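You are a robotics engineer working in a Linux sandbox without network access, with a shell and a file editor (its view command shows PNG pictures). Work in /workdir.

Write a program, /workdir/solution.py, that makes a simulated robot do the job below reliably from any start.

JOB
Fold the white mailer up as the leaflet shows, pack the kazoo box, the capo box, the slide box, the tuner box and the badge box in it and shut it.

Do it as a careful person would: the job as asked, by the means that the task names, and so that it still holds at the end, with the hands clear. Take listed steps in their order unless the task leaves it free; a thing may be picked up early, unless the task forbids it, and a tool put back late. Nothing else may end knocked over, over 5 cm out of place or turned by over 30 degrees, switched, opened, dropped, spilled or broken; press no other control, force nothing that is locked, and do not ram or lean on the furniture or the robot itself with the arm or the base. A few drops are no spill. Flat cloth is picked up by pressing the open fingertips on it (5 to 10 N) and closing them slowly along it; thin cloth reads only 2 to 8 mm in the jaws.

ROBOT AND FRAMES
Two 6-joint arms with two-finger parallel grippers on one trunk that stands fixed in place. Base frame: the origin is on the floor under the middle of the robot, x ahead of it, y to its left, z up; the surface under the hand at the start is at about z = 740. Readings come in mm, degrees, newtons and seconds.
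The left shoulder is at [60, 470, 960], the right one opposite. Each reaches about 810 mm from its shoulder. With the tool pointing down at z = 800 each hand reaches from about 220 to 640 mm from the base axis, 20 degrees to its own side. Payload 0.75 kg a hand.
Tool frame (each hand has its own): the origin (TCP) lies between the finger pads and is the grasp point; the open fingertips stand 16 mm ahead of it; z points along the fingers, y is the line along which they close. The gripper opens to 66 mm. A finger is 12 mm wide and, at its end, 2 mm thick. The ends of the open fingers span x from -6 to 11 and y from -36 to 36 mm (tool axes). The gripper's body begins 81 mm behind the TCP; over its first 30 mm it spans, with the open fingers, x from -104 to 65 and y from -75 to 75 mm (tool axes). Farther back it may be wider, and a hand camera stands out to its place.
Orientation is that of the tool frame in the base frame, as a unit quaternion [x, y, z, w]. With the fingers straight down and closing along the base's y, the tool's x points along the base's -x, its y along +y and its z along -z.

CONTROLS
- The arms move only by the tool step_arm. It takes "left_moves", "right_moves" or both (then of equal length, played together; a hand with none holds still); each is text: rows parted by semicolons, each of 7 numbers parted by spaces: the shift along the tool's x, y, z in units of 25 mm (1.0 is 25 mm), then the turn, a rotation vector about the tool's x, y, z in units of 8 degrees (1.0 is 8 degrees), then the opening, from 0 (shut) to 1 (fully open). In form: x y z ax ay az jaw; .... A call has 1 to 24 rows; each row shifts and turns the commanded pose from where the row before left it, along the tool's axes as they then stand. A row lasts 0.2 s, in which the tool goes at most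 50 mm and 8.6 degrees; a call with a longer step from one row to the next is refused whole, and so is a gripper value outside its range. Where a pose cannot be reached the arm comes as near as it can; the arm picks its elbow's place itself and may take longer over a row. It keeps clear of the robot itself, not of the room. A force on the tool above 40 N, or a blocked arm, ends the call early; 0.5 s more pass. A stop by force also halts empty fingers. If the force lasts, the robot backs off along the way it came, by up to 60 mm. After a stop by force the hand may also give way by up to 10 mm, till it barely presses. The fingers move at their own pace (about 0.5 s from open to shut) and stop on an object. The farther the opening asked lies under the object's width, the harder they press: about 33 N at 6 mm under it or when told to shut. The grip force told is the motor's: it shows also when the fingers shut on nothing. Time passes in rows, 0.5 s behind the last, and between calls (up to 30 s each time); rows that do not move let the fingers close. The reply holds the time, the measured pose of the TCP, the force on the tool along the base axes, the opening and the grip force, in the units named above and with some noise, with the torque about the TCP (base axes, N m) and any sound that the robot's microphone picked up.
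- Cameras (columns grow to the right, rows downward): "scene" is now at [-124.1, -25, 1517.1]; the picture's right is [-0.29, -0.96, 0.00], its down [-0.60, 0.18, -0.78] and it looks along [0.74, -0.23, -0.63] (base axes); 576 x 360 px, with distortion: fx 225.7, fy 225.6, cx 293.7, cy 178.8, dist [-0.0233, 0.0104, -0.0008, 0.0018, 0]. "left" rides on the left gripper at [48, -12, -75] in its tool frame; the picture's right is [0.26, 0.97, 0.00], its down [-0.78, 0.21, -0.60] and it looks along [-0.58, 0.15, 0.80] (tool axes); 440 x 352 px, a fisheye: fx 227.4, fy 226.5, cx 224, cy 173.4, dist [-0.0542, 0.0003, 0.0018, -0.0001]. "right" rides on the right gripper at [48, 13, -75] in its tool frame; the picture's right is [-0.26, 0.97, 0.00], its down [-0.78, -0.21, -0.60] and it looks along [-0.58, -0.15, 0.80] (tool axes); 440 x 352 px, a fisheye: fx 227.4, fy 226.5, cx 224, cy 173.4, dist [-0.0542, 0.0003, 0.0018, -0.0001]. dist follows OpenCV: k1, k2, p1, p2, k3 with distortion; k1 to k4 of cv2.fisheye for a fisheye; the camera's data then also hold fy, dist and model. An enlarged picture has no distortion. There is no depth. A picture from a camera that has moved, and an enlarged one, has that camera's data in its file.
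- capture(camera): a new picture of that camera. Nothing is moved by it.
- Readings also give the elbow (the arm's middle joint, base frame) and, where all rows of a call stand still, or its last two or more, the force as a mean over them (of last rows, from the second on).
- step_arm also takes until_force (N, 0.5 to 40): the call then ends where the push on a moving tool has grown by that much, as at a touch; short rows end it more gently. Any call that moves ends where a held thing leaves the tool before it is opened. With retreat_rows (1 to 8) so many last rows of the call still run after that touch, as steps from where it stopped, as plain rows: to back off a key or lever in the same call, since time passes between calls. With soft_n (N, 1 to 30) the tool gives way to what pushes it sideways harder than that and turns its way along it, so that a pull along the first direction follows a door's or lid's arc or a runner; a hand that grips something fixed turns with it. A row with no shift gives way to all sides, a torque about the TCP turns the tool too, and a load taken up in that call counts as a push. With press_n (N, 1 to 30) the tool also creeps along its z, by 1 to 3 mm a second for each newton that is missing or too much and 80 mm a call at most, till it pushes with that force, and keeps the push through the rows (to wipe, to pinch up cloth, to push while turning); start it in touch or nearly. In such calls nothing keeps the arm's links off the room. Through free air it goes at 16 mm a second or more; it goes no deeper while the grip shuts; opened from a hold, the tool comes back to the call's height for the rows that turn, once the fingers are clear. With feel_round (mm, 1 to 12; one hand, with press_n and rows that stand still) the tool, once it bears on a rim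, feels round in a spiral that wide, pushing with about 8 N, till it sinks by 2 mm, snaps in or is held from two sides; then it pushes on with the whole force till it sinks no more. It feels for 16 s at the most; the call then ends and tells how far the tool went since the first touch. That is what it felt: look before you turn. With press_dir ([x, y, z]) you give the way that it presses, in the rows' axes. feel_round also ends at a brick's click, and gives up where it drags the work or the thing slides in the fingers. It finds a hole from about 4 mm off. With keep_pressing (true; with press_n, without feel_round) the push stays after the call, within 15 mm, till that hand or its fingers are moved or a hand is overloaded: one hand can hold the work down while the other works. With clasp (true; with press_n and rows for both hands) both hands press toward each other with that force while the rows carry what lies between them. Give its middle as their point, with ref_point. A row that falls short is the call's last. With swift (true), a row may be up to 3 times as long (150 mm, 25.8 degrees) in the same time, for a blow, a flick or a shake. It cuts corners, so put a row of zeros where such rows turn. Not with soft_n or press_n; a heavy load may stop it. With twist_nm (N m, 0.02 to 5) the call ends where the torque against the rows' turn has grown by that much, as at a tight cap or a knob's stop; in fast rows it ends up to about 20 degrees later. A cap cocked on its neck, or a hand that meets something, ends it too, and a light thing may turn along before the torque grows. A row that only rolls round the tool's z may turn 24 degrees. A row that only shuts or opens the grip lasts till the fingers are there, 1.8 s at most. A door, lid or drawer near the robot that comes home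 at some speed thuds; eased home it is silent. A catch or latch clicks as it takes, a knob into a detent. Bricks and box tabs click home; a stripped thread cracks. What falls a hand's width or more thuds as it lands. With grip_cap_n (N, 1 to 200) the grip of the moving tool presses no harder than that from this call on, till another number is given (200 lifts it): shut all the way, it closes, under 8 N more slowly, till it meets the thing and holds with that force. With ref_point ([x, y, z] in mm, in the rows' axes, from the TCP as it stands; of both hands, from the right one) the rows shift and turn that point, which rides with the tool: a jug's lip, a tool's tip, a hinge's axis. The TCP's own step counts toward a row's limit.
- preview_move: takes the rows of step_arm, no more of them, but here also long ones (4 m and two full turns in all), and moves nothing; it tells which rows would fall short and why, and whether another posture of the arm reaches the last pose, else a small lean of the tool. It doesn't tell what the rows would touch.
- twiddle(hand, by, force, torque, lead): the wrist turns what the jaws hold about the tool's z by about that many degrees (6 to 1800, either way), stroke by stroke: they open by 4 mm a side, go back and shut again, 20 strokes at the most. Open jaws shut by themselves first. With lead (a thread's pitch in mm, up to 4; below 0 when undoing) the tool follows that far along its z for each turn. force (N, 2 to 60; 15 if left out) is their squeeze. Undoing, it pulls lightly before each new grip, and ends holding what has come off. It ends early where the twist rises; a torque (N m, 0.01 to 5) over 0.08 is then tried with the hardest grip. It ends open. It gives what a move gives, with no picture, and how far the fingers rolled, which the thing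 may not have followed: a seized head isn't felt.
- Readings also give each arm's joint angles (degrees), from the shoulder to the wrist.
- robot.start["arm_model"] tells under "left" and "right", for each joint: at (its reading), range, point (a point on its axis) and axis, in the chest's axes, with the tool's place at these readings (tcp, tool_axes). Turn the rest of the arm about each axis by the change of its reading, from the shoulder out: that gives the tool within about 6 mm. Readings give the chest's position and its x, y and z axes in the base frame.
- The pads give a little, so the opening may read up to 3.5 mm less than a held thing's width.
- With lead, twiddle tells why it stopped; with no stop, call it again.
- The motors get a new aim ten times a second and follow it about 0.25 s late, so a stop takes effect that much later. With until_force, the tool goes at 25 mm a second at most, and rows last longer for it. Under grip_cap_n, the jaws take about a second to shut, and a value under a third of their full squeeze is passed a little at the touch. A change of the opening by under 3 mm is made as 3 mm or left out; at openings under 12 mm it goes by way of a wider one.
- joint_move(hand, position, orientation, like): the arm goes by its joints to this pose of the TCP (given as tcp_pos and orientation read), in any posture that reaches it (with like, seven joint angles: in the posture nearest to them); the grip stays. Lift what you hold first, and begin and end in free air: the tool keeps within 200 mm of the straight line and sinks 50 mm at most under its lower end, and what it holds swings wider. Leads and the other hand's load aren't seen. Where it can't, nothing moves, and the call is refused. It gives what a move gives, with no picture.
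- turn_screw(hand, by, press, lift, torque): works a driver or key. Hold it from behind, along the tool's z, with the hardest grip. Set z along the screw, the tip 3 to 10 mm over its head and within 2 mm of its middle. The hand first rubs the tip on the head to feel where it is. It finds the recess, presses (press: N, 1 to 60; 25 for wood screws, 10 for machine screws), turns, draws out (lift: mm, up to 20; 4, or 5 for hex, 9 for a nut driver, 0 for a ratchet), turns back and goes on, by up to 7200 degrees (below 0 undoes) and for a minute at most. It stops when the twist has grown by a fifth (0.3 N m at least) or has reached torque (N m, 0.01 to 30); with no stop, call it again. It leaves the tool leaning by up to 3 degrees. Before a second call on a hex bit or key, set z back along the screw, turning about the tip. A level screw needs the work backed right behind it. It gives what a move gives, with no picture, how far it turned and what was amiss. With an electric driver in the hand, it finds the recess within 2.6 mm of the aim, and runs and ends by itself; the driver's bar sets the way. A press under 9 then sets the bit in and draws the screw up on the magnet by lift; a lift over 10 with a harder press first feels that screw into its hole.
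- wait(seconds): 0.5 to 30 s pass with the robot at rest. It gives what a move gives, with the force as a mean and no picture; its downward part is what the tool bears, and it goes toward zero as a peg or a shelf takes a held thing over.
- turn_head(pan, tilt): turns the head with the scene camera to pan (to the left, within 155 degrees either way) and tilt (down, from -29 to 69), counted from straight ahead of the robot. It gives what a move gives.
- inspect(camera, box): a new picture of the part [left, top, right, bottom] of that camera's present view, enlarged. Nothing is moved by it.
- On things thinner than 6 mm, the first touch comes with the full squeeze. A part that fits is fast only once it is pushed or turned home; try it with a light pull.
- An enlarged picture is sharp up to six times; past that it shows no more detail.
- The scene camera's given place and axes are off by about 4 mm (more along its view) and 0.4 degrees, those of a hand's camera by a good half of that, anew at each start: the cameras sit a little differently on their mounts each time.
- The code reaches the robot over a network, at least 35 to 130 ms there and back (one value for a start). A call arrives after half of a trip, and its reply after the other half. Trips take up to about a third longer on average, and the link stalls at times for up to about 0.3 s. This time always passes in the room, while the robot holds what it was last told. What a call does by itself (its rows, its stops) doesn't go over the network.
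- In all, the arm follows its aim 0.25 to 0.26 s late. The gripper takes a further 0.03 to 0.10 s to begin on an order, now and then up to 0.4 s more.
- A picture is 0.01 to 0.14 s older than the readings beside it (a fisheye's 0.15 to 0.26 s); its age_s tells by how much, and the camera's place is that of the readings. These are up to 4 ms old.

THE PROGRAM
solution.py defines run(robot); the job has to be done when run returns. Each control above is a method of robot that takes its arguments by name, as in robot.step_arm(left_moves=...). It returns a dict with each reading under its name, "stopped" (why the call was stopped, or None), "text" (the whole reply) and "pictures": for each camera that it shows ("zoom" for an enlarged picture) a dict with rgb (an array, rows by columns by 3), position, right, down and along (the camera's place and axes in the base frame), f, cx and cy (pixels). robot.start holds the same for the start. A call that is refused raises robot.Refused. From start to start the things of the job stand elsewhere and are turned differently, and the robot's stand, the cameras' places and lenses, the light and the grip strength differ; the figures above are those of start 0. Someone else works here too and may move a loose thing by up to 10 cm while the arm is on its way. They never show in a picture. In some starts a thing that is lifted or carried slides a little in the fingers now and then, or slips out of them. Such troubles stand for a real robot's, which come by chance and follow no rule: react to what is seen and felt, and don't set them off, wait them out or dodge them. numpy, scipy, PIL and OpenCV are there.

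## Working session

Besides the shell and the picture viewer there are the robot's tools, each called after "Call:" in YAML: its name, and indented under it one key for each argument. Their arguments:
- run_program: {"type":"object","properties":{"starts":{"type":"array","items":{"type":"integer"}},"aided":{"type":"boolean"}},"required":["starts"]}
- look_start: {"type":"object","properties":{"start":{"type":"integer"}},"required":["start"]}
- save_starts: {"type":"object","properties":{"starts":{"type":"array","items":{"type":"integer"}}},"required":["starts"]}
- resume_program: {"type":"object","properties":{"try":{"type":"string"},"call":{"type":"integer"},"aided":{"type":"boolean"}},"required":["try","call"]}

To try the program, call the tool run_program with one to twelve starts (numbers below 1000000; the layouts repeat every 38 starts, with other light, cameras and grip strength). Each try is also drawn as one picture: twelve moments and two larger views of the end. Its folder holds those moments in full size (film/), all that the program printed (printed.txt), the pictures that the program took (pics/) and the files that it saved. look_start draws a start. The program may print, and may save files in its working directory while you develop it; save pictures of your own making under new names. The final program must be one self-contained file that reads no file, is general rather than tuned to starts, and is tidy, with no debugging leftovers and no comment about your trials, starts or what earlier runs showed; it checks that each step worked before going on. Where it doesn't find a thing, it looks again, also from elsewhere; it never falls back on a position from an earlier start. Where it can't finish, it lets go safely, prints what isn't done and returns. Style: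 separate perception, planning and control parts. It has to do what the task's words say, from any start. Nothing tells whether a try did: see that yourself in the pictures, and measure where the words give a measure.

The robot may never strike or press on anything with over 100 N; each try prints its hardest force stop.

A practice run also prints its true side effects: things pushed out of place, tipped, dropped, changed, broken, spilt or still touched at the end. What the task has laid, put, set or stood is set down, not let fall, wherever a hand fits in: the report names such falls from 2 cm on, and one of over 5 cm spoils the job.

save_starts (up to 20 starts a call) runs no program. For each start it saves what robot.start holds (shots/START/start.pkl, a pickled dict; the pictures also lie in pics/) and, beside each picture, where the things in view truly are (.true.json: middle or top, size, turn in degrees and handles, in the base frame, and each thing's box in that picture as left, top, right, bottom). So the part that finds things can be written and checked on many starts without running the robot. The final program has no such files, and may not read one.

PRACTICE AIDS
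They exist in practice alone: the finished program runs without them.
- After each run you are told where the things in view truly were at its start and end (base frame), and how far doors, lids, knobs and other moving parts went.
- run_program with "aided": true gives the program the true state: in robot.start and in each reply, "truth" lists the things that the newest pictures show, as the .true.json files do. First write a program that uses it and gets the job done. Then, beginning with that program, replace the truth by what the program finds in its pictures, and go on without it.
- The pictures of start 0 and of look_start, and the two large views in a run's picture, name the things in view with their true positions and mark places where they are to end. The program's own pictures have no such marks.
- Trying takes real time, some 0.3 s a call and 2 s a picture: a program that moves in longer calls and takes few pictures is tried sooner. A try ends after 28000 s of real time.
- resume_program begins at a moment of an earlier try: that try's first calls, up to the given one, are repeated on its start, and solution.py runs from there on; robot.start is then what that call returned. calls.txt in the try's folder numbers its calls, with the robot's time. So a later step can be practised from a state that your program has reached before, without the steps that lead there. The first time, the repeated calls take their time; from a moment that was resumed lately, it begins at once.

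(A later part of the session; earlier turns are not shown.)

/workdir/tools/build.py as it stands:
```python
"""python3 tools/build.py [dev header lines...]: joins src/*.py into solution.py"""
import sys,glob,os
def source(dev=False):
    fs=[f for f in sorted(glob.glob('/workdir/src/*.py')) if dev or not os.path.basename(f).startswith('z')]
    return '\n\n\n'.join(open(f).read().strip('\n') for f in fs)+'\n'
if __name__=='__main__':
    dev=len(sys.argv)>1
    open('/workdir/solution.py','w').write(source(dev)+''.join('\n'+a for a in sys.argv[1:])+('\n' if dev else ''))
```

```bash
cd /workdir; cat src/g1_job.py src/g4_run.py src/zz_exp.py
```

```text
# ======================================================================================================
# The job: getting to know the scene, and moving about in it
# ======================================================================================================

class Workshop:
    """The robot together with all that is known of the scene."""
    HEAD_POSES = ((-12, 50), (-30, 55), (8, 55))
    CALIBRATION_VIEWS = 14

    def __init__(self, robot):
        self.rig = Rig(robot)
        self.room, self.survey = Room(), None
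        self.scene, self.correction, self.white = None, np.eye(4), None
        self.mailer, self.doubt, self.boxes = None, Doubt(), {}

    def kinematics(self):
        return {hand: arm.kinematics for hand, arm in self.rig.arms.items()}

    def zoom(self, points, border=8):
        """An enlarged scene picture that holds all the points."""
        pixels = self.scene.project(np.array(points))
        low, high = pixels.min(0) - border, pixels.max(0) + border
        half = np.minimum(max(*((high - low) / self.scene.size), 1 / 6), 1) * (self.scene.size - 1) / 2
        middle = np.clip((low + high) / 2, half, self.scene.size - 1 - half)
        return Shot(self.rig.picture('scene', np.r_[middle - half, middle + half]), self.correction)

    def obstacles(self, hand):
        """Points on the mailer, on the boxes and on the other arm."""
        other = self.rig.arms[OTHER[hand]]
        centres, radii = other.kinematics.spheres(other.goal, other.opening)
        skin = centres[:, None] + radii[:, None, None] * unit(grid(*[(-1, 0, 1)] * 3))
        card = [apply(self.mailer.pose, shell(self.mailer.angles))] if self.mailer else []
        return np.vstack([skin.reshape(-1, 3), *card, *(box.skin() for box in self.boxes.values())])

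    def travel(self, hand, pose, opening=None, load=0):
        """Takes a hand through free air to a pose; load is how far what it holds stands out."""
        arm = self.rig.arms[hand]
        goal = arm.kinematics.joints(pose)
        if joint_leeway(goal) < -5:
            raise Setback(f'the {hand} hand cannot reach its next pose')
        width = max(self.rig.opening(hand), opening or 0)
        path = plan_travel(arm.kinematics, self.room, arm.goal, goal, width, self.obstacles(hand), load)
        arm.trim, arm.push = np.zeros(6), np.zeros(3)
        self.rig.play({hand: path}, None if opening is None else {hand: opening})

    def reach(self, hand, pose, opening):
        """Travels to a pose over the mailer, and after a long way makes sure that it still lies there."""
        distance, before = norm((self.rig.goal(hand) - pose)[:3, 3]), self.mailer.pose
        self.travel(hand, pose, opening)
        if distance > 80:
            self.look()
            drift = self.mailer.pose @ inverse(before)
            if norm((drift @ pose - pose)[:3, 3]) > 4 or norm(turn_vector(drift)) > 2:
                raise Setback('the mailer has been moved')

    def let_go(self):
        """Opens the hands, draws them out of whatever they are in, and parks them."""
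        rig = self.rig
        for hand, arm in rig.arms.items():
            pose = rig.goal(hand)
            if apply(pose, TIP)[2] < TABLE + 75:
                with contextlib.suppress(Setback):
                    rig.bear(hand, 0)
                    rig.grip(hand, FULL_OPENING if rig.opening(hand) > 1 else 0, rows=4)
                    rig.line(hand, shift(z=25) @ pose @ shift(z=-60), step=8)
        for hand in SIDE:
            with contextlib.suppress(Setback):
                self.park(hand)

    def park(self, *hands):
        for hand in hands:
            if norm((self.rig.goal(hand) - PARKED[hand])[:3, 3]) > 40:
                self.travel(hand, PARKED[hand])

    def look_around(self):
        """Finds the blank, the table and what stands on it."""
        for hand in SIDE:
            self.rig.anchor(hand)
            self.rig.line(hand, shift(290 - self.rig.goal(hand)[0, 3], -60 * SIDE[hand], 30) @ self.rig.goal(hand), step=30)
        self.park(RIGHT, LEFT)
        for pan, tilt in self.HEAD_POSES:
            self.rig.call('turn_head', pan=pan, tilt=tilt)
            self.rig.call('wait', seconds=1)
            self.correction = np.eye(4)
            self.scene = Shot(self.rig.picture('scene'))
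            place, fit = find_blank(self.scene)
            if fit < 0.35:
                continue
            place, self.correction, share = level_scene_camera(self.zoom(apply(lying(place), BLANK_RIM)), place)
            if share > 0.5:
                break
        else:
            raise GiveUp('the flat mailer was not found')
        self.scene = Shot(self.scene.picture, self.correction)
        self.mailer = Mailer(place)
        self.white = card_white(self.scene, self.mailer)
        overview = self.zoom(grid((200, 900), (-950, 500), [TABLE]).tolist() + [[1000, -200, 1050]], 0)
        self.survey = survey_table(overview, self.mailer.pose)
        self.room = Room(self.survey)

    def calibrate(self, hand):
        """Learns where an arm's tool really is, from views of the flat blank. Tells whether that worked."""
        rig, arm, blank = self.rig, self.rig.arms[hand], self.mailer
        mount = inverse(read_pose(rig.robot.start, hand)) @ stated_pose(rig.robot.start['pictures'][hand])
        calibration = ArmCalibration(hand, blank)
        for q in plan_calibration(arm.kinematics, self.room, blank.pose, mount, self.CALIBRATION_VIEWS):
            with contextlib.suppress(Setback):
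                self.travel(hand, arm.kinematics.pose(q), FULL_OPENING)
                rig.call('wait', seconds=0.5)
                shot = Shot(rig.picture(hand))
                calibration.add(shot, rig.joints(hand), inverse(read_pose(rig.reply, hand)) @ shot.pose)
        self.park(hand)
        self.look()
        if norm((self.mailer.place - blank.place) * [1, 1, 3]) > 5 or not calibration.is_sound():
            return False
        arm.kinematics, arm.camera_seat = calibration.kinematics, nudge(calibration.x[9:15])
        arm.camera_white = calibration.white()
        return True

    def prepare(self):
        self.look_around()
        for hand in (RIGHT, LEFT):
            if not any(self.calibrate(hand) for _ in range(3)):
                raise GiveUp(f'the {hand} arm could not be calibrated')

    def expect(self, angles=None, place=None, slack=12, vague=False):
        """Notes what an action should have done to the mailer, for the next look to check."""
        self.doubt.note(self.mailer, angles or {}, slack, vague)
        self.mailer = Mailer(self.mailer.place if place is None else place, {**self.mailer.angles, **(angles or {})})

    def view(self, shot):
        """A scene picture prepared for fitting, with the robot masked."""
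        parts = [arm.kinematics.silhouette(self.rig.joints(hand), self.rig.opening(hand)) for hand, arm in self.rig.arms.items()]
        return CardView(shot, self.white, [np.concatenate(each) for each in zip(*parts)])

    def hand_view(self, hand, of_card=False):
        """A picture from a hand's camera prepared for fitting, with the fingers masked."""
        shot, arm = self.rig.hand_shot(hand), self.rig.arms[hand]
        fingers = finger_spheres(self.rig.opening(hand))
        return CardView(shot, card_white(shot, self.mailer) if of_card else arm.camera_white,
                        (apply(self.rig.pose(hand), fingers[:, :3]), fingers[:, 3] + 8))

    def mailer_shots(self, mailer):
        """A picture of the tray and one of the lid, wide enough for panels that have not gone where they should."""
        states = [{**mailer.angles, **changes} for changes in
                  ({}, self.doubt.former, {name: mailer.angles[name] / 2 for name in self.doubt.former})]
        parts = [[name for name in PANELS if ('back wall' in lineage(name)) == of_lid] for of_lid in (False, True)]
        return [self.zoom(np.vstack([apply(mailer.pose @ folded(name, angles), FACE_SAMPLES[name])
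                                     for name in names for angles in states]), 4) for names in parts]

    def look(self):
        """Updates the mailer from pictures. Tells whether they showed well what has been worked on."""
        fit = MailerFit(self.mailer, self.doubt, LATCHED if self.rig.clicks >= TABS else ())
        fit.solve([self.view(shot) for shot in self.mailer_shots(fit.mailer)])
        found = fit.found()
        if not found:
            fit.search(self.view(self.zoom(apply(self.mailer.pose, shell(self.mailer.angles, rims_only=True)), 26)))
        if not found or not fit.framed():
            fit.solve([self.view(shot) for shot in self.mailer_shots(fit.mailer)])
        if not fit.found():
            raise Setback('the mailer is not to be seen')
        self.mailer, clear = fit.mailer, fit.clear()
        self.doubt = Doubt(former={} if clear else self.doubt.former)
        return clear

    def look_well(self):
        """Looks with empty hands, which get out of the way if they hide too much."""
        with contextlib.suppress(Setback):
            if self.look():
                return
        self.park(LEFT, RIGHT)
        self.look()
        self.doubt = Doubt()

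    def look_from_hand(self, name, former):
        """Measures one hinge from above, for a panel whose edge rises along the head's line of sight."""
        fit = MailerFit(self.mailer, Doubt(former={name: former}), set(NAMES) - {name})
        fit.solve_angles(self.hand_view(RIGHT, of_card=True))
        fits, seen, _ = (values[NAMES.index(name)] for values in fit.support())
        if fits > 0.3 and seen > 40:
            self.mailer = Mailer(self.mailer.place, fit.mailer.angles)
# ======================================================================================================
# The job: what comes next, and what to do when it goes wrong
# ======================================================================================================

class Job(Packer):
    """Works through the agenda, always going by what the pictures show to be done."""
    MOST_SETBACKS, MOST_ROUNDS = 7, 160

    def __init__(self, robot):
        super().__init__(robot)
        self.planner, self.finished, self.setbacks = None, set(), 0

    def is_done(self, step):
        bend, rolled = self.mailer.bend, self.mailer.bend('front wall') > 80
        if step in ('front wall', 'latch'):
            return self.rig.clicks >= TABS or step == 'front wall' and rolled
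        if step == 'packing':
            return len(self.packed) == len(ITEMS)
        if step == 'lid':
            return bend('lid') >= LID_SHUT and bend('flap') >= FLAP_TUCKED
        if step == 'back wall':
            return bend(step) >= BACK_WALL_CREASED or bend('lid') > LID_CREASED
        if step in LID_PARTS and bend('back wall') > 10 or step not in LID_PARTS and rolled:
            return True
        enough = CREASES[step].enough if step in CREASES else EAR_FOLDED
        return bend(step) >= enough - 9 * (step in self.finished)

    def open_steps(self):
        steps = [step for step in AGENDA if not self.is_done(step)]
        self.finished = set(AGENDA) - set(steps)
        return steps

    def take_step(self, steps):
        """Does the next step, or brings the mailer to a place where it can be done."""
        choices = [step for step in steps if STAGE.get(step, step) == STAGE.get(steps[0], steps[0])]
        self.room = self.planner.room(steps[0])
        step, move = self.planner.choose(choices, self.mailer)
        if move:
            return self.move_mailer(move)
        if step in CREASES:
            self.fold(step)
        elif step.endswith('ear'):
            self.fold_ear(step)
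        else:
            {'front wall': self.roll_front_wall, 'latch': self.latch, 'back wall': self.raise_back_wall,
             'packing': self.pack_next, 'lid': self.close_lid}[step]()
        self.setbacks = 0

    def recover(self):
        """Lets go and looks at everything anew."""
        self.let_go()
        self.expect(slack=15, vague=True)
        self.look_well()

    def carry_out(self):
        self.prepare()
        self.planner, troubled = StationPlanner(self.kinematics(), self.survey), False
        for _ in range(self.MOST_ROUNDS):
            try:
                if troubled:
                    self.recover()
                steps, troubled = self.open_steps(), False
                if not steps:
                    return
                self.take_step(steps)
            except Setback as setback:
                print(f'Setback: {setback}.')
                self.setbacks, troubled = self.setbacks + 1, True
                if self.setbacks > self.MOST_SETBACKS:
                    raise GiveUp('one attempt after the other has failed') from setback
        raise GiveUp('too many attempts')


def run(robot):
    job = Job(robot)
    try:
        job.carry_out()
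        print('The mailer is folded, packed and shut.')
    except (GiveUp, Setback) as reason:
        print(f'Stopping: {reason}. Not done: {", ".join(step for step in AGENDA if step not in job.finished)}.')
    job.let_go()
def trace(method, hinge, rows=24, truth=()):
    """log the right hand's state after every step_arm inside a method"""
    f = getattr(Job, method)
    def g(w, *a, **k):
        call = Rig.call; Rig.ROWS_PER_CALL = rows
        def c(rig, name, **kw):
            r = call(rig, name, **kw)
            if name == 'step_arm':
                F = w.mailer.pose @ hinge_frame(hinge or a[0]); P = inverse(F) @ rig.pose(RIGHT); d = rig.opening(RIGHT)
                t = sorted([apply(P, fingertip(s, d))[[0, 2]] for s in (1, -1)], key=lambda p: -p[0]); x = ''
                if truth and t[0][1] < 45:
                    call(rig, 'capture', camera='right'); T = DEV['truth']; x = ' '.join('%.0f' % T[truth_name(n)]['now'] for n in truth) + ' tilt %.0f' % T['white mailer']['tilt']
                if t[0][1] < 45: note('    %d lean %.1f in %s out %s d %.1f g %.0f F %s %s' % (DEV['n'], atand(-P[0, 2], -P[2, 2]), t[0], t[1], d, r['right_finger_force'], np.round(F[:3, :3].T @ r['right_contact_force']), x))
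            return r
        Rig.call = c
        try: return f(w, *a, **k)
        finally: Rig.call = call; Rig.ROWS_PER_CALL = 24
    setattr(Job, method, g)
def only(rounds):
    Job.MOST_ROUNDS = rounds
def film(method, names, skip=0, rows=24):
    """a scene zoom and the true angles after every longer step_arm inside a method"""
    f = getattr(Job, method)
    def g(w, *a, **k):
        call = Rig.call; n = [0]; Rig.ROWS_PER_CALL = rows
        def c(rig, name, **kw):
            r = call(rig, name, **kw)
            if name == 'step_arm' and max(str(v).count(';') for v in kw.values()) > 0:
                n[0] += 1
                if n[0] > skip:
                    Rig.call = call; w.zoom(apply(w.mailer.pose, grid((-130, 130), (-150, 200), (0, 200))), 0); Rig.call = c; T = DEV['truth']; m = T['white mailer']
                    I = inverse(w.mailer.pose)
                    note('   ', DEV['n'], 'at', np.round(m['centre'][:2]), 'yaw %.0f tilt %.0f' % (m['yaw'] % 360, m['tilt']), ' '.join('%s=%.0f' % (SHORT[n], T[truth_name(n)]['now']) for n in names if DEV['when'].get(truth_name(n)) == DEV['n']),
                         *['%s %s F%s' % (h[0], np.round(apply(I @ rig.pose(h), TIP)), np.round(I[:3, :3] @ r[h + '_contact_force'])) for h in SIDE])
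            return r
        Rig.call = c
        try: return f(w, *a, **k)
        finally: Rig.call = call; Rig.ROWS_PER_CALL = 24
    setattr(Job, method, g)
def spoil_closing():
    f = Job.tuck_flap; n = [0]
    def g(w, push, tuck):
        n[0] += 1
        if n[0] == 1: raise Setback('dev')
        if n[0] > 2: return f(w, push, tuck)
        w.rig.line(LEFT, tuck.point(-150, 50), tuck.point(-150, 112)); w.rig.line(RIGHT, push.astride(72), push.astride(86), step=2.5); w.rig.line(LEFT, tuck.point(-105, 112))
    Job.tuck_flap = g
def watch(method, hinge, names, at=(0, -90, 30), rows=24, hands=(RIGHT,)):
    """after every step_arm inside a method: a close scene zoom, true angles, fingertips in the true hinge frame"""
    f = getattr(Job, method)
    def g(w, *a, **k):
        call = Rig.call; Rig.ROWS_PER_CALL = rows
        def c(rig, name, **kw):
            r = call(rig, name, **kw)
            if name == 'step_arm' and any(h + '_moves' in kw for h in hands) and min(rig.pose(h)[2, 3] for h in hands) < TABLE + 130:
                Rig.call = call; w.zoom([apply(w.mailer.pose, at)], 0); Rig.call = c; T = DEV['truth']; m = T['white mailer']
                F = DEV['offset'] @ lying([*m['centre'][:2], m['yaw']]) @ hinge_frame(hinge); s = ''
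                for h in hands:
                    P = inverse(F) @ rig.pose(h); d = rig.opening(h); t = sorted([apply(P, fingertip(s, d)) for s in (1, -1)], key=lambda p: -p[0])
                    s += ' %s in %s out %s lean %.0f d %.1f g %.0f F %s' % (h[0], t[0], t[1][[0, 2]], atand(-P[0, 2], -P[2, 2]), d, r[h + '_finger_force'], np.round(F[:3, :3].T @ r[h + '_contact_force']))
                note('   ', DEV['n'], ' '.join('%.0f' % T[truth_name(n)]['now'] for n in names), 'tilt %.0f' % m['tilt'], s)
            return r
        Rig.call = c
        try: return f(w, *a, **k)
        finally: Rig.call = call; Rig.ROWS_PER_CALL = 24
    setattr(Job, method, g)
FRONT = ['front wall', 'wall top', 'inner wall']
```

```bash
cd /workdir; cat src/z_dev.py; cat tools/sh.py; cat tools/ck.py
```

```text
import pickle, os, time, copy, traceback
np.set_printoptions(suppress=True, linewidth=200, precision=1)
DEV = {'cal': '', 'finds': [], 'n': 0, 'truth': {}, 'when': {}, 'log': [], 'offset': None, 'verbose': 1, 'use_truth': False, 'stop': None}
_call = Rig.call
def _counted(self, name, **k):
    DEV['n'] += 1
    r = _call(self, name, **k)
    for p in (r.get('pictures') or {}).values(): p['call'] = DEV['n']
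    for t in r.get('truth') or []:
        DEV['truth'][t['name']] = t; DEV['when'][t['name']] = DEV['n']
    if r.get('stopped') and 'left the tool' not in r['stopped'] or 'out of reach' in r.get('text', ''):
        say('STOP call', DEV['n'], (r.get('stopped') or [l for l in r['text'].split('\n') if 'out of reach' in l][0])[:110])
    if r.get('heard'): note('heard', DEV['n'], r['heard'])
    return r
Rig.call = _counted
def note(*a):
    with open('notes.txt', 'a') as f: print(*a, file=f)
def say(*a):
    print(*a); note(*a)

def picklable():
    import sys, types
    m = types.ModuleType('<run_path>'); m.__dict__.update(globals()); sys.modules['<run_path>'] = m

def truth_name(n):
    n = n.replace('near', 'right').replace('far', 'left')
    return 'white mailer ' + {'right wall': 'right side', 'left wall': 'left side', 'flap': 'lid flap'}.get(n, n.replace('wing', 'lid wing'))
HINGES = [n for n in PANELS if n != 'base']
CEN = {n: np.r_[(np.min(PANELS[n].outline, 0) + np.max(PANELS[n].outline, 0)) / 2, 1.5] for n in HINGES}
def true_mailer(w, since):
    T = DEV['truth']; fresh = lambda n: DEV['when'].get(n, -1) > since
    for n in HINGES:
        if not fresh(truth_name(n)) and (n in w.doubt.former or truth_name(n) not in T):
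            w.zoom([apply(w.mailer.pose @ folded(n, w.mailer.angles), CEN[n])], 0)
    A = {n: T.get(truth_name(n), {}).get('now', 0.) for n in HINGES}; m = T['white mailer']; place = np.array([*m['centre'][:2], m['yaw'] % 360])
    ns = [n for n in HINGES if fresh(truth_name(n)) and n not in ('inner wall',)]
    if len(ns) > 2 and not m['tilt']:
        P = np.array([apply(folded(n, A), CEN[n])[:2] for n in ns] + [[0, 0]]); Q = np.array([T[truth_name(n)]['centre'][:2] for n in ns] + [place[:2]])
        p, q = P - P.mean(0), Q - Q.mean(0); y = atand((p[:, 0] * q[:, 1] - p[:, 1] * q[:, 0]).sum(), (p * q).sum())
        place[2] += np.clip(wrap(y - place[2]), -.5, .5)
    return Mailer(place, A), m['tilt'], [n for n in HINGES if not fresh(truth_name(n))]
SHORT = {n: ''.join(k[0] for k in n.split()) + ('g' if 'wing' in n else '') for n in HINGES}; SHORT['front wall'] = 'FW'; SHORT['flap'] = 'fl'
def brief(m, old=None):
    return '(%.0f,%.0f,%.1f) ' % tuple(m.place) + ' '.join('%s=%.0f' % (SHORT[n], a) for n, a in m.angles.items() if abs(a - (old.angles[n] if old else 0)) > 1.5)
_look = Workshop.look; _shots = Workshop.mailer_shots
def _logged_shots(w, *a, **k):
    s = _shots(w, *a, **k); DEV['shots'] = s; return s
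Workshop.mailer_shots = _logged_shots
def arms_now(w): return {h: (a.kinematics, w.rig.joints(h), w.rig.opening(h)) for h, a in w.rig.arms.items()}
def dev_look(w):
    since = DEV['n']; e = dict(expected=copy.deepcopy(w.mailer), doubt=copy.deepcopy(w.doubt), corr=w.correction, arms=arms_now(w), white=w.white, latched=w.rig.clicks >= TABS)
    doubt, lost, flag = w.doubt, None, False
    try: flag = _look(w)
    except Setback as s: lost = s
    e['seen'] = copy.deepcopy(w.mailer); after = w.doubt
    e['calls'] = [s.picture['call'] for s in DEV['shots']]; old = DEV.get('last'); msg = 'LOST ' if lost else '' if flag else 'unclear '
    if DEV['n'] - since > 2: msg += 'x%d ' % (DEV['n'] - since)
    if DEV['truth']:
        w.doubt = doubt; m, tilt, stale = true_mailer(w, since); w.doubt = after
        if DEV['offset'] is None: DEV['offset'] = lying(DEV['first']) @ inverse(lying(m.place)) if norm((DEV['first'] - m.place)[:2]) < 15 else np.eye(4)
        m.place = place_of(DEV['offset'] @ m.pose); e.update(truth=m, tilt=tilt, stale=stale, items={i.name: DEV['truth'].get(i.name) for i in ITEMS})
        d = {SHORT[n]: round(w.mailer.bend(n) - m.bend(n)) for n in HINGES if abs(w.mailer.bend(n) - m.bend(n)) > (9 if 'ear' in n else 4) and n not in stale and n != 'inner wall' and not (n == 'wall top' and 'inner wall' in stale)}
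        dp = w.mailer.place - m.place
        if d or norm(dp[:2]) > 2.5 or abs(dp[2]) > 1: msg += 'ERR %s %s' % (dp, d)
        if DEV['use_truth']: w.mailer = copy.deepcopy(m)
        msg += ' tilt %d' % tilt if tilt else ''
    note('  look', e['calls'][0], brief(e.get('truth', w.mailer), old), msg); DEV['last'] = copy.deepcopy(e.get('truth', w.mailer))
    with open('looks.pkl', 'ab') as f: pickle.dump(e, f)
    if lost: raise lost
    return flag
Workshop.look = dev_look
_hand = Workshop.look_from_hand
def dev_hand(w, name, former):
    e = dict(name=name, former=former, expected=copy.deepcopy(w.mailer), arm=copy.deepcopy(w.rig.arms[RIGHT]), reply={k: v for k, v in w.rig.reply.items() if k not in ('pictures', 'truth')}, call=DEV['n'] + 1)
    _hand(w, name, former); e['truth'] = DEV['last']
    note('  hand', e['call'], name, '%.0f -> %.0f' % (e['expected'].angles[name], w.mailer.angles[name]), 'true %.0f' % DEV['last'].angles[name] if DEV['truth'] else '')
    with open('hands.pkl', 'ab') as f: pickle.dump(e, f)
Workshop.look_from_hand = dev_hand
_locate = Packer.locate; _find = BoxFinder.find
def dev_find(f):
    r = _find(f); DEV['finds'].append(dict(call=f.shot.picture['call'], pose=f.shot.pose, merit=r[1], box=r[0])); return r
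BoxFinder.find = dev_find
def dev_locate(w, item, hand=None):
    e = dict(item=item.name, expected=copy.deepcopy(w.boxes.get(item.name)), mailer=copy.deepcopy(w.mailer), corr=w.correction, since=DEV['n'], boxes=copy.deepcopy(w.boxes), arms=arms_now(w), hand=hand, white=w.white, whites={h: a.camera_white for h, a in w.rig.arms.items()})
    msg, lost, DEV['finds'] = '', None, []
    try: e['seen'] = copy.deepcopy(_locate(w, item, hand))
    except Setback as s: lost = s
    e['until'] = DEV['n']; e['finds'] = DEV['finds']; t = DEV['truth'].get(item.name)
    if t:
        lo, hi = t['foot_top_z']; size = np.array(item.size, float)
        if abs(hi - lo - size[1]) < abs(hi - lo - size[2]) - 1 and t['tilt'] > 45: size = size[[0, 2, 1]]
        b = Box(item, (DEV['offset'] if DEV['offset'] is not None else np.eye(4)) @ lying([*t['centre'][:2], t['yaw']], lo), size); e['truth'] = b
        if 'seen' in e: msg = 'err %.1f %s' % (b.distance_from(e['seen']), (e['seen'].pose - b.pose)[:3, 3]) + ' stale' * (DEV['when'][item.name] <= e['since'])
        msg += ' tilt %d' % t['tilt'] if t['tilt'] else ''
    b = w.boxes.get(item.name); note('  box', e['since'] + 1, item.name, hand or '', 'LOST' if lost else np.r_[place_of(b.pose), b.pose[2, 3]].round(), ' '.join('%.2f' % f['merit'] for f in e['finds']), msg)
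    with open('boxes.pkl', 'ab') as f: pickle.dump(e, f)
    if lost: raise lost
    return b
Packer.locate = dev_locate
_pick = Packer.pick_up
def dev_pick(w, box, t):
    note('  pick', box.item.name, t.hand, 'lean %.0f' % np.degrees(np.arccos(-t.grasp[2, 2])), 'to', place_of(t.goal), 'tray' if t.into_tray else 'relay'); _pick(w, box, t)
Packer.pick_up = dev_pick
_around = Workshop.look_around
def dev_around(w):
    _around(w); DEV['first'] = w.mailer.place.copy()
Workshop.look_around = dev_around

def logged(cls, name):
    f = getattr(cls, name)
    def g(w, *a, **k):
        n = DEV['n']; r = f(w, *a, **k); return r
    def h(w, *a, **k):
        note(name, *[x for x in a if isinstance(x, str)], *[x.place for x in a if isinstance(x, Move)], '@%d' % DEV['n'], 't=%.0f' % w.rig.reply['t']); return f(w, *a, **k)
    setattr(cls, name, h)
for _n in ('move_mailer', 'fold', 'fold_ear', 'roll_front_wall', 'tuck_in', 'latch', 'raise_back_wall', 'pack_next', 'lift_lid', 'close_lid', 'tuck_flap', 'press_lid', 'reopen_lid', 'let_go'): logged(Job, _n)
_touch = Rig.touch_down
def dev_touch(rig, h, f, at):
    n = DEV['n']; r = _touch(rig, h, f, at); note('  touch rise %.1f push %.0f reads %.0f in %d' % (*r, rig.reply[h + '_contact_force'][2], DEV['n'] - n)); return r
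Rig.touch_down = dev_touch
_level = Folding.level
def dev_level(w, *a):
    r = _level(w, *a); note('  level', r); return r
Folding.level = dev_level
_cal = Workshop.calibrate
def dev_cal(w, h):
    c = _cal(w, h); note('calibrated', h, c, w.rig.arms[h].kinematics.offsets, '@%d' % DEV['n'], DEV['cal'], w.rig.arms[h].camera_white); return c
_sound = ArmCalibration.is_sound
def dev_sound(c):
    DEV['cal'] = '%d views %.2f px' % (len(c.views), np.median(np.abs(c.residuals(c.x))) if c.views else 0); return _sound(c)
ArmCalibration.is_sound = dev_sound
Workshop.calibrate = dev_cal

_take = Job.take_step
def dev_take(w, steps):
    state = {k: v for k, v in w.__dict__.items() if k not in ('rig', 'room', 'planner', 'survey', 'scene')}
    if not os.path.exists('fixed.pkl'): pickle.dump((w.survey, w.scene), open('fixed.pkl', 'wb'))
    with open('ck.pkl', 'ab') as f: pickle.dump((DEV['n'], state, w.rig.arms, w.rig.clicks, {k: DEV.get(k) for k in ('truth', 'when', 'offset', 'first')}), f)
    if DEV['stop'] and steps[0] == DEV['stop']: raise GiveUp('dev stop')
    try: _take(w, steps)
    except Setback as e: note('SETBACK', e); raise
Job.take_step = dev_take
def unpickle_all(path):
    out = []
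    with open(path, 'rb') as f:
        while f.peek(1): out.append(pickle.load(f))
    return out
def resumed(*pairs):
    def prepare(w):
        when = lambda folder, call: [float(l.split()[1]) for l in open(f'/workdir/runs/{folder}/calls.txt') if l.split()[0] == str(call)][0]
        folder, call = min(zip(pairs[::2], pairs[1::2]), key=lambda p: abs(when(*p) - w.rig.reply['t'])); note('resumed', folder, call)
        n, state, arms, clicks, dev = [c for c in unpickle_all(f'/workdir/runs/{folder}/ck.pkl') if c[0] == call][-1]
        w.__dict__.update(state); w.rig.arms = arms; w.rig.clicks = clicks; DEV.update(dev); DEV['n'] = n
        w.survey, w.scene = pickle.load(open(f'/workdir/runs/{folder}/fixed.pkl', 'rb'))
    Job.prepare = prepare
_run = run
def run(robot):
    picklable(); t = time.process_time()
    try: _run(robot)
    except Exception: say(traceback.format_exc()[-900:])
    note('end', DEV['n'], 'cpu %.0f' % (time.process_time() - t))
"""sh.py RUN call call ...: montage of the pictures taken at (or first after) these calls"""
from S import *
D=glob.glob(f'/workdir/runs/{sys.argv[1]}*')[0]+'/'; m=picmap(D); ims=[]
for c in sys.argv[2:]:
    k=min(k for k in m if k>=int(c)); im=cv2.resize(cv2.imread(m[k]),(576,360)); cv2.putText(im,str(k),(5,20),0,.6,(0,255,255),2); ims.append(im)
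n=2 if len(ims)<=4 else 3
while len(ims)%n: ims.append(ims[0]*0)
im=np.vstack([np.hstack(ims[i:i+n]) for i in range(0,len(ims),n)])
cv2.imwrite('/workdir/view/a.png',im if n==2 else cv2.resize(im,None,fx=.85,fy=.85,interpolation=cv2.INTER_AREA))
from S import *
def ck(run, call=None):
    D=f'/workdir/runs/{run}/'; C=unpickle_all(D+'ck.pkl'); n,state,arms,clicks,dev=[c for c in C if call is None or c[0]==call][-1]
    sv,scene=pickle.load(open(D+'fixed.pkl','rb'))
    class W: pass
    w=W(); w.__dict__.update(state); w.arms=arms; w.kin={h:a.kinematics for h,a in arms.items()}; w.survey=sv; w.scene=scene; w.clicks=clicks; w.dev=dev; w.n=n
    return w
```

```bash
cd /workdir; cat runs/087_start11/notes.txt | cut -c1-220 | head -60; ls runs/087_start11
```

```text
resumed 082_start11 459
roll_front_wall @459 t=777
  look 474 (403,-204,187.2) FW=63 wt=17 iw=34 nw=74 nfe=81 nbe=74 fw=78 ffe=74 fbe=69 ERR [-2.  -0.7  0.1] {'wt': -11}
  look 481 (403,-202,187.3) FW=90 wt=21 iw=78 nw=86 nfe=90 fw=81 unclear ERR [ 0.4 -0.2 -0.4] {'wt': -5}
tuck_in @483 t=826
    493 40 9 56 tilt 0  r in [-12.4  44.9  14.6] out [-43.6  14.6] lean 0 d 30.3 g 0 F [-9. 10. -0.] l in [-97.9 -92.9 120.6] out [-98.  120.6] lean -33 d 0.0 g 25 F [ 7.  4. -3.]
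    495 48 10 55 tilt 0  r in [-6.8 44.3 13.3] out [-37.7  13.4] lean 0 d 29.9 g 0 F [ 6. -7.  3.] l in [-94.  -94.4 120.7] out [-94.1 120.7] lean -33 d 0.0 g 25 F [ 8.  3. -3.]
    497 47 10 55 tilt 0  r in [-6.6 43.5 11.4] out [-37.8  11.5] lean 0 d 30.2 g 1 F [-6. 10. -2.] l in [-94.  -94.3 120.9] out [-94.1 120.9] lean -33 d 0.0 g 25 F [ 7.  2. -2.]
    499 47 10 55 tilt 0  r in [-6.8 41.5 11.2] out [-37.9  11.2] lean -0 d 30.1 g 0 F [-8. 12. -2.] l in [-94.9 -92.3 121.1] out [-95.  121.1] lean -33 d 0.0 g 25 F [ 7.  2. -2.]
    501 77 6 25 tilt 0  r in [-2.5 42.8 21.1] out [-10.6  21.1] lean 0 d 7.1 g 25 F [1. 1. 2.] l in [-78.9 -92.8 121.6] out [-78.9 121.6] lean -33 d 0.0 g 25 F [ 6.  3. -3.]
    503 96 8 24 tilt 0  r in [ 4.6 42.5 21.3] out [-3.3 24.3] lean 20 d 7.4 g 10 F [-5. 10. -0.] l in [-63.  -93.9 122.3] out [-63.  122.3] lean -34 d 0.0 g 25 F [ 6.  2. -2.]
  look 504 (414,-199,187.5) FW=96 wt=8 iw=24 nw=74 nfe=121 fw=69 ffe=73 unclear ERR [ 1.3 -0.7 -0.2] {'wt': -5}
    508 96 8 24 tilt 0  r in [ 4.6 43.  21.3] out [-3.3 24.2] lean 20 d 7.4 g 10 F [-2.  5. -1.] l in [-37.8 -84.9 115.8] out [-37.8 115.8] lean -33 d 0.0 g 25 F [-11.  -5.   0.]
    510 96 8 24 tilt 0  r in [ 4.5 42.5 21.4] out [-3.4 24.4] lean 20 d 7.4 g 10 F [-1.  5. -2.] l in [ 10.5 -84.9  75. ] out [10.5 75. ] lean -33 d 0.0 g 25 F [-14.  -5.   0.]
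    512 96 8 24 tilt 0  r in [ 4.5 42.5 21.5] out [-3.4 24.4] lean 20 d 7.4 g 10 F [-2.  4. -1.] l in [ 11.5 -85.9  74.5] out [11.5 74.5] lean -33 d 0.0 g 25 F [15.  5. -4.]
    514 96 8 24 tilt 0  r in [ 4.5 42.4 21.5] out [-3.4 24.4] lean 20 d 7.4 g 10 F [-2.  4. -0.] l in [ 10.2 -86.4  74.8] out [10.2 74.8] lean -33 d 0.0 g 25 F [16.  5. -2.]
    516 97 7 24 tilt 0  r in [ 5.6 43.1 21.4] out [-2.1 24.2] lean 20 d 7.2 g 10 F [-1.  6. -1.] l in [  9.9 -85.6  67.8] out [ 9.8 67.8] lean -33 d 0.0 g 25 F [-10.  -3.   8.]
    518 97 7 23 tilt 0  r in [ 6.  43.4 21.4] out [-1.4 24.2] lean 20 d 6.9 g 8 F [-2.  6. -3.] l in [ 10.3 -85.2  67.4] out [10.2 67.4] lean -34 d 0.0 g 25 F [ 0.  1. 12.]
    520 98 7 20 tilt 0  r in [ 6.  43.4 21.4] out [-0.8 23.9] lean 20 d 6.3 g 7 F [-0.  4. -2.] l in [  8.4 -85.   64. ] out [ 8.4 64. ] lean -33 d 0.0 g 25 F [-8. -1. 16.]
    522 100 7 18 tilt 0  r in [ 7.1 43.4 21.5] out [ 1.2 23.7] lean 20 d 5.3 g 8 F [-2.  6. -2.] l in [  7.2 -85.   56.9] out [ 7.2 56.9] lean -33 d 0.0 g 25 F [-4. -1. 20.]
    524 100 6 18 tilt 0  r in [ 7.4 43.3 21.5] out [ 1.5 23.6] lean 20 d 5.2 g 6 F [-1.  6. -3.] l in [  7.5 -85.   56.8] out [ 7.5 56.8] lean -33 d 0.0 g 25 F [ 6.  3. 28.]
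    526 100 6 19 tilt 0  r in [ 6.6 42.9 21.7] out [ 0.7 23.9] lean 20 d 5.3 g 8 F [-0.  4. -1.] l in [-39.3 -83.1 116.1] out [-39.3 116.1] lean -33 d 0.0 g 26 F [13.  4. -2.]
    528 57 7 36 tilt 0  r in [ 1.4 40.8 15. ] out [-30.   15.2] lean 0 d 30.4 g 0 F [  7. -10.   3.] l in [-67.1 -83.  116.1] out [-67.1 116.1] lean -33 d 0.0 g 25 F [11.  5. -2.]
    530 52 7 40 tilt 0  r in [-1.6 40.5 12.6] out [-33.   12.7] lean 0 d 30.4 g 0 F [  7. -11.   3.] l in [-67.3 -83.8 116.3] out [-67.3 116.3] lean -33 d 0.0 g 25 F [11.  5. -2.]
    532 48 8 44 tilt 0  r in [-4.7 39.8 10. ] out [-36.2  10. ] lean -0 d 30.5 g 1 F [-3.  3.  5.] l in [-69.7 -85.2 116.6] out [-69.7 116.6] lean -33 d 0.0 g 25 F [10.  4. -2.]
    534 50 9 42 tilt 0  r in [-4.3 40.6 11. ] out [-35.   10.9] lean -0 d 29.7 g 0 F [  6. -10.   4.] l in [-69.7 -84.1 116.7] out [-69.7 116.7] lean -33 d 0.0 g 25 F [ 9.  4. -2.]
    536 84 1 2 tilt 0  r in [-0.4 41.  24.1] out [-4.3 24.1] lean 0 d 2.9 g 32 F [ 7. -3. 18.] l in [-56.  -92.5 116.9] out [-56.  116.9] lean -33 d 0.0 g 25 F [ 9.  3. -2.]
    538 98 7 5 tilt 0  r in [ 5.3 41.5 22.9] out [-1.5 25.4] lean 20 d 6.3 g 10 F [-3. 11.  3.] l in [-40.2 -89.9 117.9] out [-40.2 117.9] lean -33 d 0.0 g 25 F [ 6.  2. -2.]
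  look 539 (418,-199,187.2) FW=98 iw=7 nw=69 nfe=117 fw=64 ffe=86 unclear ERR [ 0.9 -0.6 -0.2] {'wt': -5}
    543 98 7 7 tilt 0  r in [ 5.5 41.8 23. ] out [-1.2 25.5] lean 20 d 6.2 g 10 F [-2.  7.  2.] l in [-37.6 -84.5 116.2] out [-37.6 116.2] lean -33 d 0.0 g 25 F [-11.  -5.   0.]
    545 98 7 7 tilt 0  r in [ 5.6 41.7 23.2] out [-1.2 25.7] lean 20 d 6.2 g 10 F [-2.  5.  1.] l in [ 10.1 -85.   74.6] out [10.1 74.6] lean -33 d 0.0 g 24 F [-15.  -5.   1.]
    547 98 7 7 tilt 0  r in [ 5.6 41.5 23.2] out [-1.1 25.7] lean 20 d 6.2 g 10 F [-2.  5.  1.] l in [ 10.6 -85.4  75.3] out [10.6 75.3] lean -33 d 0.0 g 25 F [15.  6. -2.]
    549 98 7 7 tilt 0  r in [ 5.5 41.3 23.1] out [-1.2 25.6] lean 20 d 6.2 g 9 F [-2.  5.  1.] l in [  9.8 -86.3  74.7] out [ 9.8 74.7] lean -33 d 0.0 g 25 F [15.  5. -3.]
    551 99 7 20 tilt 0  r in [ 6.  42.6 23. ] out [-0.4 25.4] lean 20 d 5.9 g 9 F [-0.  5.  0.] l in [  8.3 -84.2  63.7] out [ 8.2 63.7] lean -33 d 0.0 g 24 F [-15.  -4.   7.]
    553 100 7 17 tilt 0  r in [ 7.1 41.5 22.9] out [ 1.3 25. ] lean 20 d 5.2 g 6 F [0. 3. 0.] l in [  9.2 -84.8  61.7] out [ 9.2 61.7] lean -33 d 0.0 g 26 F [ 2.  3. 10.]
    555 101 7 16 tilt 0  r in [ 7.  41.3 22.9] out [ 1.4 25. ] lean 20 d 5.0 g 5 F [-2.  3.  0.] l in [  0.1 -88.   36.8] out [ 0.1 36.8] lean -30 d 0.0 g 25 F [-3. -1.  1.]
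    557 100 7 17 tilt 0  r in [ 6.8 41.1 22.9] out [ 1.2 25. ] lean 20 d 5.0 g 6 F [-2.  3. -0.] l in [ -7.8 -90.4  19.3] out [-7.9 19.4] lean -29 d 0.0 g 25 F [4. 2. 3.]
    559 100 7 17 tilt 0  r in [ 6.8 41.  22.9] out [ 1. 25.] lean 20 d 5.1 g 6 F [-1.  3.  0.] l in [-15.1 -91.9   2.3] out [-15.2   2.3] lean -27 d 0.0 g 25 F [-4. -2.  5.]
    561 100 7 17 tilt 0  r in [ 6.9 40.9 22.9] out [ 1.1 25.1] lean 20 d 5.2 g 6 F [-0.  2.  1.] l in [-39.2 -83.1 115.9] out [-39.3 115.9] lean -33 d 0.0 g 25 F [13.  5. -3.]
    563 53 8 27 tilt 0  r in [-1.5 36.  13.7] out [-32.8  13.9] lean 0 d 30.3 g 0 F [  7. -10.   3.] l in [-67.5 -85.6 115.9] out [-67.6 115.9] lean -33 d 0.0 g 25 F [12.  6. -2.]
    565 50 8 30 tilt 0  r in [-4.4 36.6 11.9] out [-35.6  11.9] lean -0 d 30.2 g 0 F [ 6. -9.  4.] l in [-68.8 -85.3 115.9] out [-68.8 115.9] lean -33 d 0.0 g 26 F [11.  5. -2.]
    567 83 3 -1 tilt 0  r in [-0.9 38.3 24. ] out [-4.9 24. ] lean -0 d 3.0 g 32 F [ 9. -7. 17.] l in [-55.5 -91.7 116.3] out [-55.5 116.3] lean -33 d 0.0 g 25 F [10.  4. -4.]
    569 98 7 3 tilt 0  r in [ 5.3 38.1 22.9] out [-1.2 25.3] lean 20 d 5.9 g 10 F [-3. 12.  4.] l in [-40.1 -88.9 117. ] out [-40.1 117. ] lean -33 d 0.0 g 25 F [ 9.  3. -2.]
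  look 570 (421,-199,187.7) iw=3 nw=64 nfe=112 fw=63 ffe=118 unclear 
    574 98 7 3 tilt 0  r in [ 5.3 38.5 23.2] out [-1.2 25.6] lean 20 d 5.9 g 10 F [-4.  7.  0.] l in [-36.  -84.8 116.7] out [-36.  116.7] lean -33 d 0.0 g 25 F [-11.  -5.   0.]
    576 98 7 3 tilt 0  r in [ 5.2 38.  23. ] out [-1.3 25.4] lean 20 d 5.9 g 9 F [-1.  6.  1.] l in [ 10.2 -85.8  75.3] out [10.2 75.3] lean -33 d 0.0 g 25 F [-16.  -5.   0.]
    578 98 7 3 tilt 0  r in [ 5.2 37.9 23. ] out [-1.2 25.4] lean 20 d 5.8 g 10 F [-1.  6.  1.] l in [ 10.4 -84.4  75.5] out [10.4 75.5] lean -33 d 0.0 g 25 F [13.  6. -3.]
    580 98 7 3 tilt 0  r in [ 5.2 37.9 23. ] out [-1.2 25.4] lean 20 d 5.8 g 10 F [-0.  6.  2.] l in [ 10.5 -87.2  74.4] out [10.5 74.4] lean -33 d 0.0 g 25 F [14.  7. -3.]
    582 100 7 5 tilt 0  r in [ 6.5 38.6 22.8] out [ 0.6 24.9] lean 20 d 5.2 g 8 F [1. 2. 1.] l in [  6.1 -85.8  57.4] out [ 6.1 57.4] lean -33 d 0.0 g 25 F [-5. -0.  3.]
    584 101 8 16 tilt 0  r in [ 6.5 38.5 22.7] out [ 0.9 24.8] lean 20 d 5.0 g 8 F [-1.  6. -1.] l in [  7.3 -86.6  56.9] out [ 7.2 56.9] lean -33 d 0.0 g 25 F [ 1.  1. 10.]
    586 101 8 16 tilt 0  r in [ 6.5 38.5 22.7] out [ 0.9 24.8] lean 20 d 5.0 g 7 F [-1.  6. -1.] l in [  7.2 -86.6  56.7] out [ 7.1 56.7] lean -33 d 0.0 g 25 F [ 9.  4. 13.]
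    588 101 8 16 tilt 0  r in [ 7.4 38.2 23. ] out [ 1.8 25. ] lean 20 d 5.0 g 7 F [-1.  5.  1.] l in [ -7.2 -92.2  19.9] out [-7.2 20. ] lean -29 d 0.0 g 25 F [2. 2. 2.]
    590 101 8 16 tilt 0  r in [ 7.3 38.  22.9] out [ 1.6 25. ] lean 20 d 5.0 g 8 F [-2.  4.  0.] l in [-15.1 -94.8   2.7] out [-15.1   2.7] lean -27 d 0.0 g 25 F [3. 1. 2.]
    592 101 8 16 tilt 0  r in [ 6.9 37.8 23.1] out [ 1.3 25.2] lean 20 d 5.0 g 7 F [-1.  3.  0.] l in [-39.2 -84.8 115.8] out [-39.3 115.8] lean -33 d 0.0 g 24 F [13.  4. -3.]
  look 599 (425,-229,188.2) FW=52 wt=10 iw=30 nw=63 nfe=79 ffe=76 ERR [-0.2  6.2 -0.1] {'FW': 6, 'wt': -8, 'nbe': -72, 'fw': -7}
SETBACK the front wall stands at 58 degrees only
let_go @600 t=946
end 601 cpu 28
calls.txt
ck.pkl
film
film.png
fixed.pkl
looks.pkl
notes.txt
pics
printed.txt
solution.py
```

```bash
cd /workdir; python3 tools/build.py "resumed('082_start11',459,'082_start21',412)" "only(1)" "watch('tuck_in','front wall',FRONT,rows=4,hands=(RIGHT,LEFT))"
```

```text
(no output)
```

Call:
resume_program:
  try: "082_start11"
  call: 459
  aided: true

```text
start 11: the program ran to its end; ended at 960 s after 177 calls; force stops 0; side effects: none; picture: runs/088_start11/film.png
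truly, at the start (base frame, mm): white mailer middle [455.0, -205.0, 741.0], turned 173.0 degrees; kazoo box middle [346.0, 184.0, 760.0], turned 80.0 degrees; white mailer inside top [455.0, -206.0, 743.0], turned 173.0 degrees; capo box middle [417.0, 167.0, 759.0], turned 72.0 degrees; slide box middle [488.0, 149.0, 761.0], turned 82.0 degrees; tuner box middle [553.0, 89.0, 760.0], turned 74.0 degrees; badge box middle [573.0, 174.0, 758.0], turned 81.0 degrees; white mailer right side middle [323.0, -188.0, 741.0], turned to 0.0 degrees (shut 90.0, open 0.0); white mailer right front ear middle [338.0, -71.0, 741.0], turned to -0.0 degrees (shut 90.0, open 0.0); order board middle [461.0, 156.0, 744.0], turned 77.0 degrees; white mailer front wall middle [470.0, -87.0, 741.0], turned to -0.0 degrees (shut 90.0, open 0.0); white mailer right back ear middle [309.0, -304.0, 741.0], turned to 0.0 degrees (shut 90.0, open 0.0); white mailer wall top middle [474.0, -58.0, 741.0], turned to -0.0 degrees (shut 90.0, open 0.0); white mailer inner wall middle [478.0, -28.0, 741.0], turned to -0.0 degrees (shut 90.0, open 0.0); white mailer back wall middle [441.0, -322.0, 741.0], turned to -0.0 degrees (shut 90.0, open 0.0); white mailer left side middle [588.0, -221.0, 741.0], turned to 0.0 degrees (shut 90.0, open 0.0)
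truly, at the end (base frame, mm): white mailer middle [412.0, -264.0, 742.0], turned -179.0 degrees; kazoo box middle [346.0, 184.0, 760.0], turned 80.0 degrees; white mailer inside top [412.0, -266.0, 743.0], turned -179.0 degrees; capo box middle [417.0, 167.0, 759.0], turned 72.0 degrees; slide box middle [488.0, 149.0, 761.0], turned 82.0 degrees; tuner box middle [553.0, 89.0, 760.0], turned 74.0 degrees; badge box middle [573.0, 174.0, 758.0], turned 81.0 degrees; white mailer right lid wing middle [295.0, -502.0, 742.0], turned to 0.3 degrees (shut 90.0, open 0.0); white mailer right back ear middle [330.0, -362.0, 773.0], turned to 73.8 degrees (shut 90.0, open 0.0); white mailer lid middle [417.0, -496.0, 741.0], turned to 0.0 degrees (shut 90.0, open 0.0); white mailer lid flap middle [420.0, -604.0, 742.0], turned to 0.3 degrees (shut 90.0, open 0.0); white mailer back wall middle [415.0, -383.0, 742.0], turned to -0.1 degrees (shut 90.0, open 0.0); white mailer left back ear middle [500.0, -361.0, 773.0], turned to 68.4 degrees (shut 90.0, open 0.0); white mailer right side middle [301.0, -267.0, 768.0], turned to 78.7 degrees (shut 90.0, open 0.0); white mailer left lid wing middle [540.0, -496.0, 742.0], turned to 0.2 degrees (shut 90.0, open 0.0)
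truly, parts that move: white mailer right side turns from 90 (shut) to 0 (open) degrees: 0 at the start, 0 to 91.9 on the way, 78.7 at the end; white mailer right front ear turns from 90 (shut) to 0 (open) degrees: -0 at the start, -0 to 112.5 on the way, 60 at the end; white mailer front wall turns from 90 (shut) to 0 (open) degrees: -0 at the start, -0 to 91.3 on the way, 12.6 at the end; white mailer right back ear turns from 90 (shut) to 0 (open) degrees: 0 at the start, 0 to 74.3 on the way, 73.8 at the end; white mailer wall top turns from 90 (shut) to 0 (open) degrees: -0 at the start, -0 to 21.4 on the way, 9.3 at the end; white mailer inner wall turns from 90 (shut) to 0 (open) degrees: -0 at the start, -0 to 113.5 on the way, 62.1 at the end; white mailer back wall turns from 90 (shut) to 0 (open) degrees: -0 at the start, -1.4 to 0.1 on the way, -0.1 at the end; white mailer left side turns from 90 (shut) to 0 (open) degrees: 0 at the start, 0 to 82.7 on the way, 78.1 at the end
STOP call 627 left hand out of reach, approached as far as the arm can: row 1 (row 1: joint 2 at its end (1 is at the should
Setback: out of reach.
Stopping: too many attempts. Not done: front wall, latch, far wing, near wing, flap, back wall, packing, lid.
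```

Call:
resume_program:
  try: "082_start21"
  call: 412
  aided: true

```text
start 21: the program ran to its end; ended at 884 s after 180 calls; force stops 0; side effects: none; picture: runs/089_start21/film.png
truly, at the start (base frame, mm): white mailer middle [374.0, -350.0, 741.0], turned 154.0 degrees; kazoo box middle [401.0, 201.0, 760.0], turned 9.0 degrees; white mailer inside top [373.0, -352.0, 743.0], turned 154.0 degrees; capo box middle [408.0, 129.0, 759.0], turned 2.0 degrees; slide box middle [415.0, 56.0, 761.0], turned 11.0 degrees; tuner box middle [379.0, -25.0, 760.0], turned 3.0 degrees; badge box middle [467.0, -16.0, 758.0], turned 10.0 degrees; order board middle [412.0, 84.0, 744.0], turned 6.0 degrees; white mailer right front ear middle [305.0, -186.0, 741.0], turned to -0.0 degrees (shut 90.0, open 0.0); white mailer front wall middle [425.0, -244.0, 741.0], turned to -0.0 degrees (shut 90.0, open 0.0); white mailer wall top middle [438.0, -217.0, 741.0], turned to -0.0 degrees (shut 90.0, open 0.0); white mailer inner wall middle [451.0, -190.0, 741.0], turned to -0.0 degrees (shut 90.0, open 0.0); white mailer right side middle [254.0, -292.0, 741.0], turned to 0.0 degrees (shut 90.0, open 0.0); orange cloth middle [607.0, 144.0, 757.0], its own corners [[582.0, 241.0, 741.0], [616.0, 168.0, 741.0], [694.0, 56.0, 741.0], [521.0, 135.0, 741.0]], 29% lying open; white mailer left front ear middle [545.0, -302.0, 741.0], turned to -0.0 degrees (shut 90.0, open 0.0); mailer leaflet middle [670.0, -249.0, 873.0], turned -88.0 degrees
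truly, at the end (base frame, mm): white mailer middle [402.0, -213.0, 742.0], turned -175.0 degrees; kazoo box middle [401.0, 201.0, 760.0], turned 9.0 degrees; white mailer inside top [402.0, -215.0, 743.0], turned -175.0 degrees; capo box middle [408.0, 129.0, 759.0], turned 2.0 degrees; slide box middle [415.0, 56.0, 761.0], turned 11.0 degrees; tuner box middle [379.0, -25.0, 760.0], turned 3.0 degrees; badge box middle [467.0, -16.0, 758.0], turned 10.0 degrees; white mailer right lid wing middle [299.0, -457.0, 742.0], turned to 1.1 degrees (shut 90.0, open 0.0); white mailer lid flap middle [430.0, -552.0, 742.0], turned to 0.0 degrees (shut 90.0, open 0.0); white mailer lid middle [421.0, -443.0, 741.0], turned to 0.0 degrees (shut 90.0, open 0.0); white mailer right back ear middle [331.0, -317.0, 769.0], turned to 72.0 degrees (shut 90.0, open 0.0); white mailer back wall middle [412.0, -331.0, 742.0], turned to -0.0 degrees (shut 90.0, open 0.0); white mailer left lid wing middle [544.0, -437.0, 742.0], turned to 0.2 degrees (shut 90.0, open 0.0); white mailer left back ear middle [489.0, -303.0, 769.0], turned to 73.5 degrees (shut 90.0, open 0.0); white mailer right side middle [295.0, -222.0, 768.0], turned to 88.8 degrees (shut 90.0, open 0.0)
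truly, parts that move: white mailer right front ear turns from 90 (shut) to 0 (open) degrees: -0 at the start, -0 to 91.9 on the way, 89.6 at the end; white mailer front wall turns from 90 (shut) to 0 (open) degrees: -0 at the start, -0 to 90.5 on the way, 89.6 at the end; white mailer wall top turns from 90 (shut) to 0 (open) degrees: -0 at the start, -0 to 91.8 on the way, 78.6 at the end; white mailer inner wall turns from 90 (shut) to 0 (open) degrees: -0 at the start, -0 to 111.6 on the way, 100.4 at the end; white mailer right side turns from 90 (shut) to 0 (open) degrees: 0 at the start, 0 to 92 on the way, 88.8 at the end; white mailer left front ear turns from 90 (shut) to 0 (open) degrees: -0 at the start, -0 to 114.5 on the way, 89.6 at the end; white mailer right back ear turns from 90 (shut) to 0 (open) degrees: 72.1 at the start, 72 to 72.1 on the way, 72 at the end; white mailer back wall turns from 90 (shut) to 0 (open) degrees: -0 at the start, -0 to 0.1 on the way, -0 at the end
Stopping: too many attempts. Not done: front wall, latch, far wing, near wing, flap, back wall, packing, lid.
```

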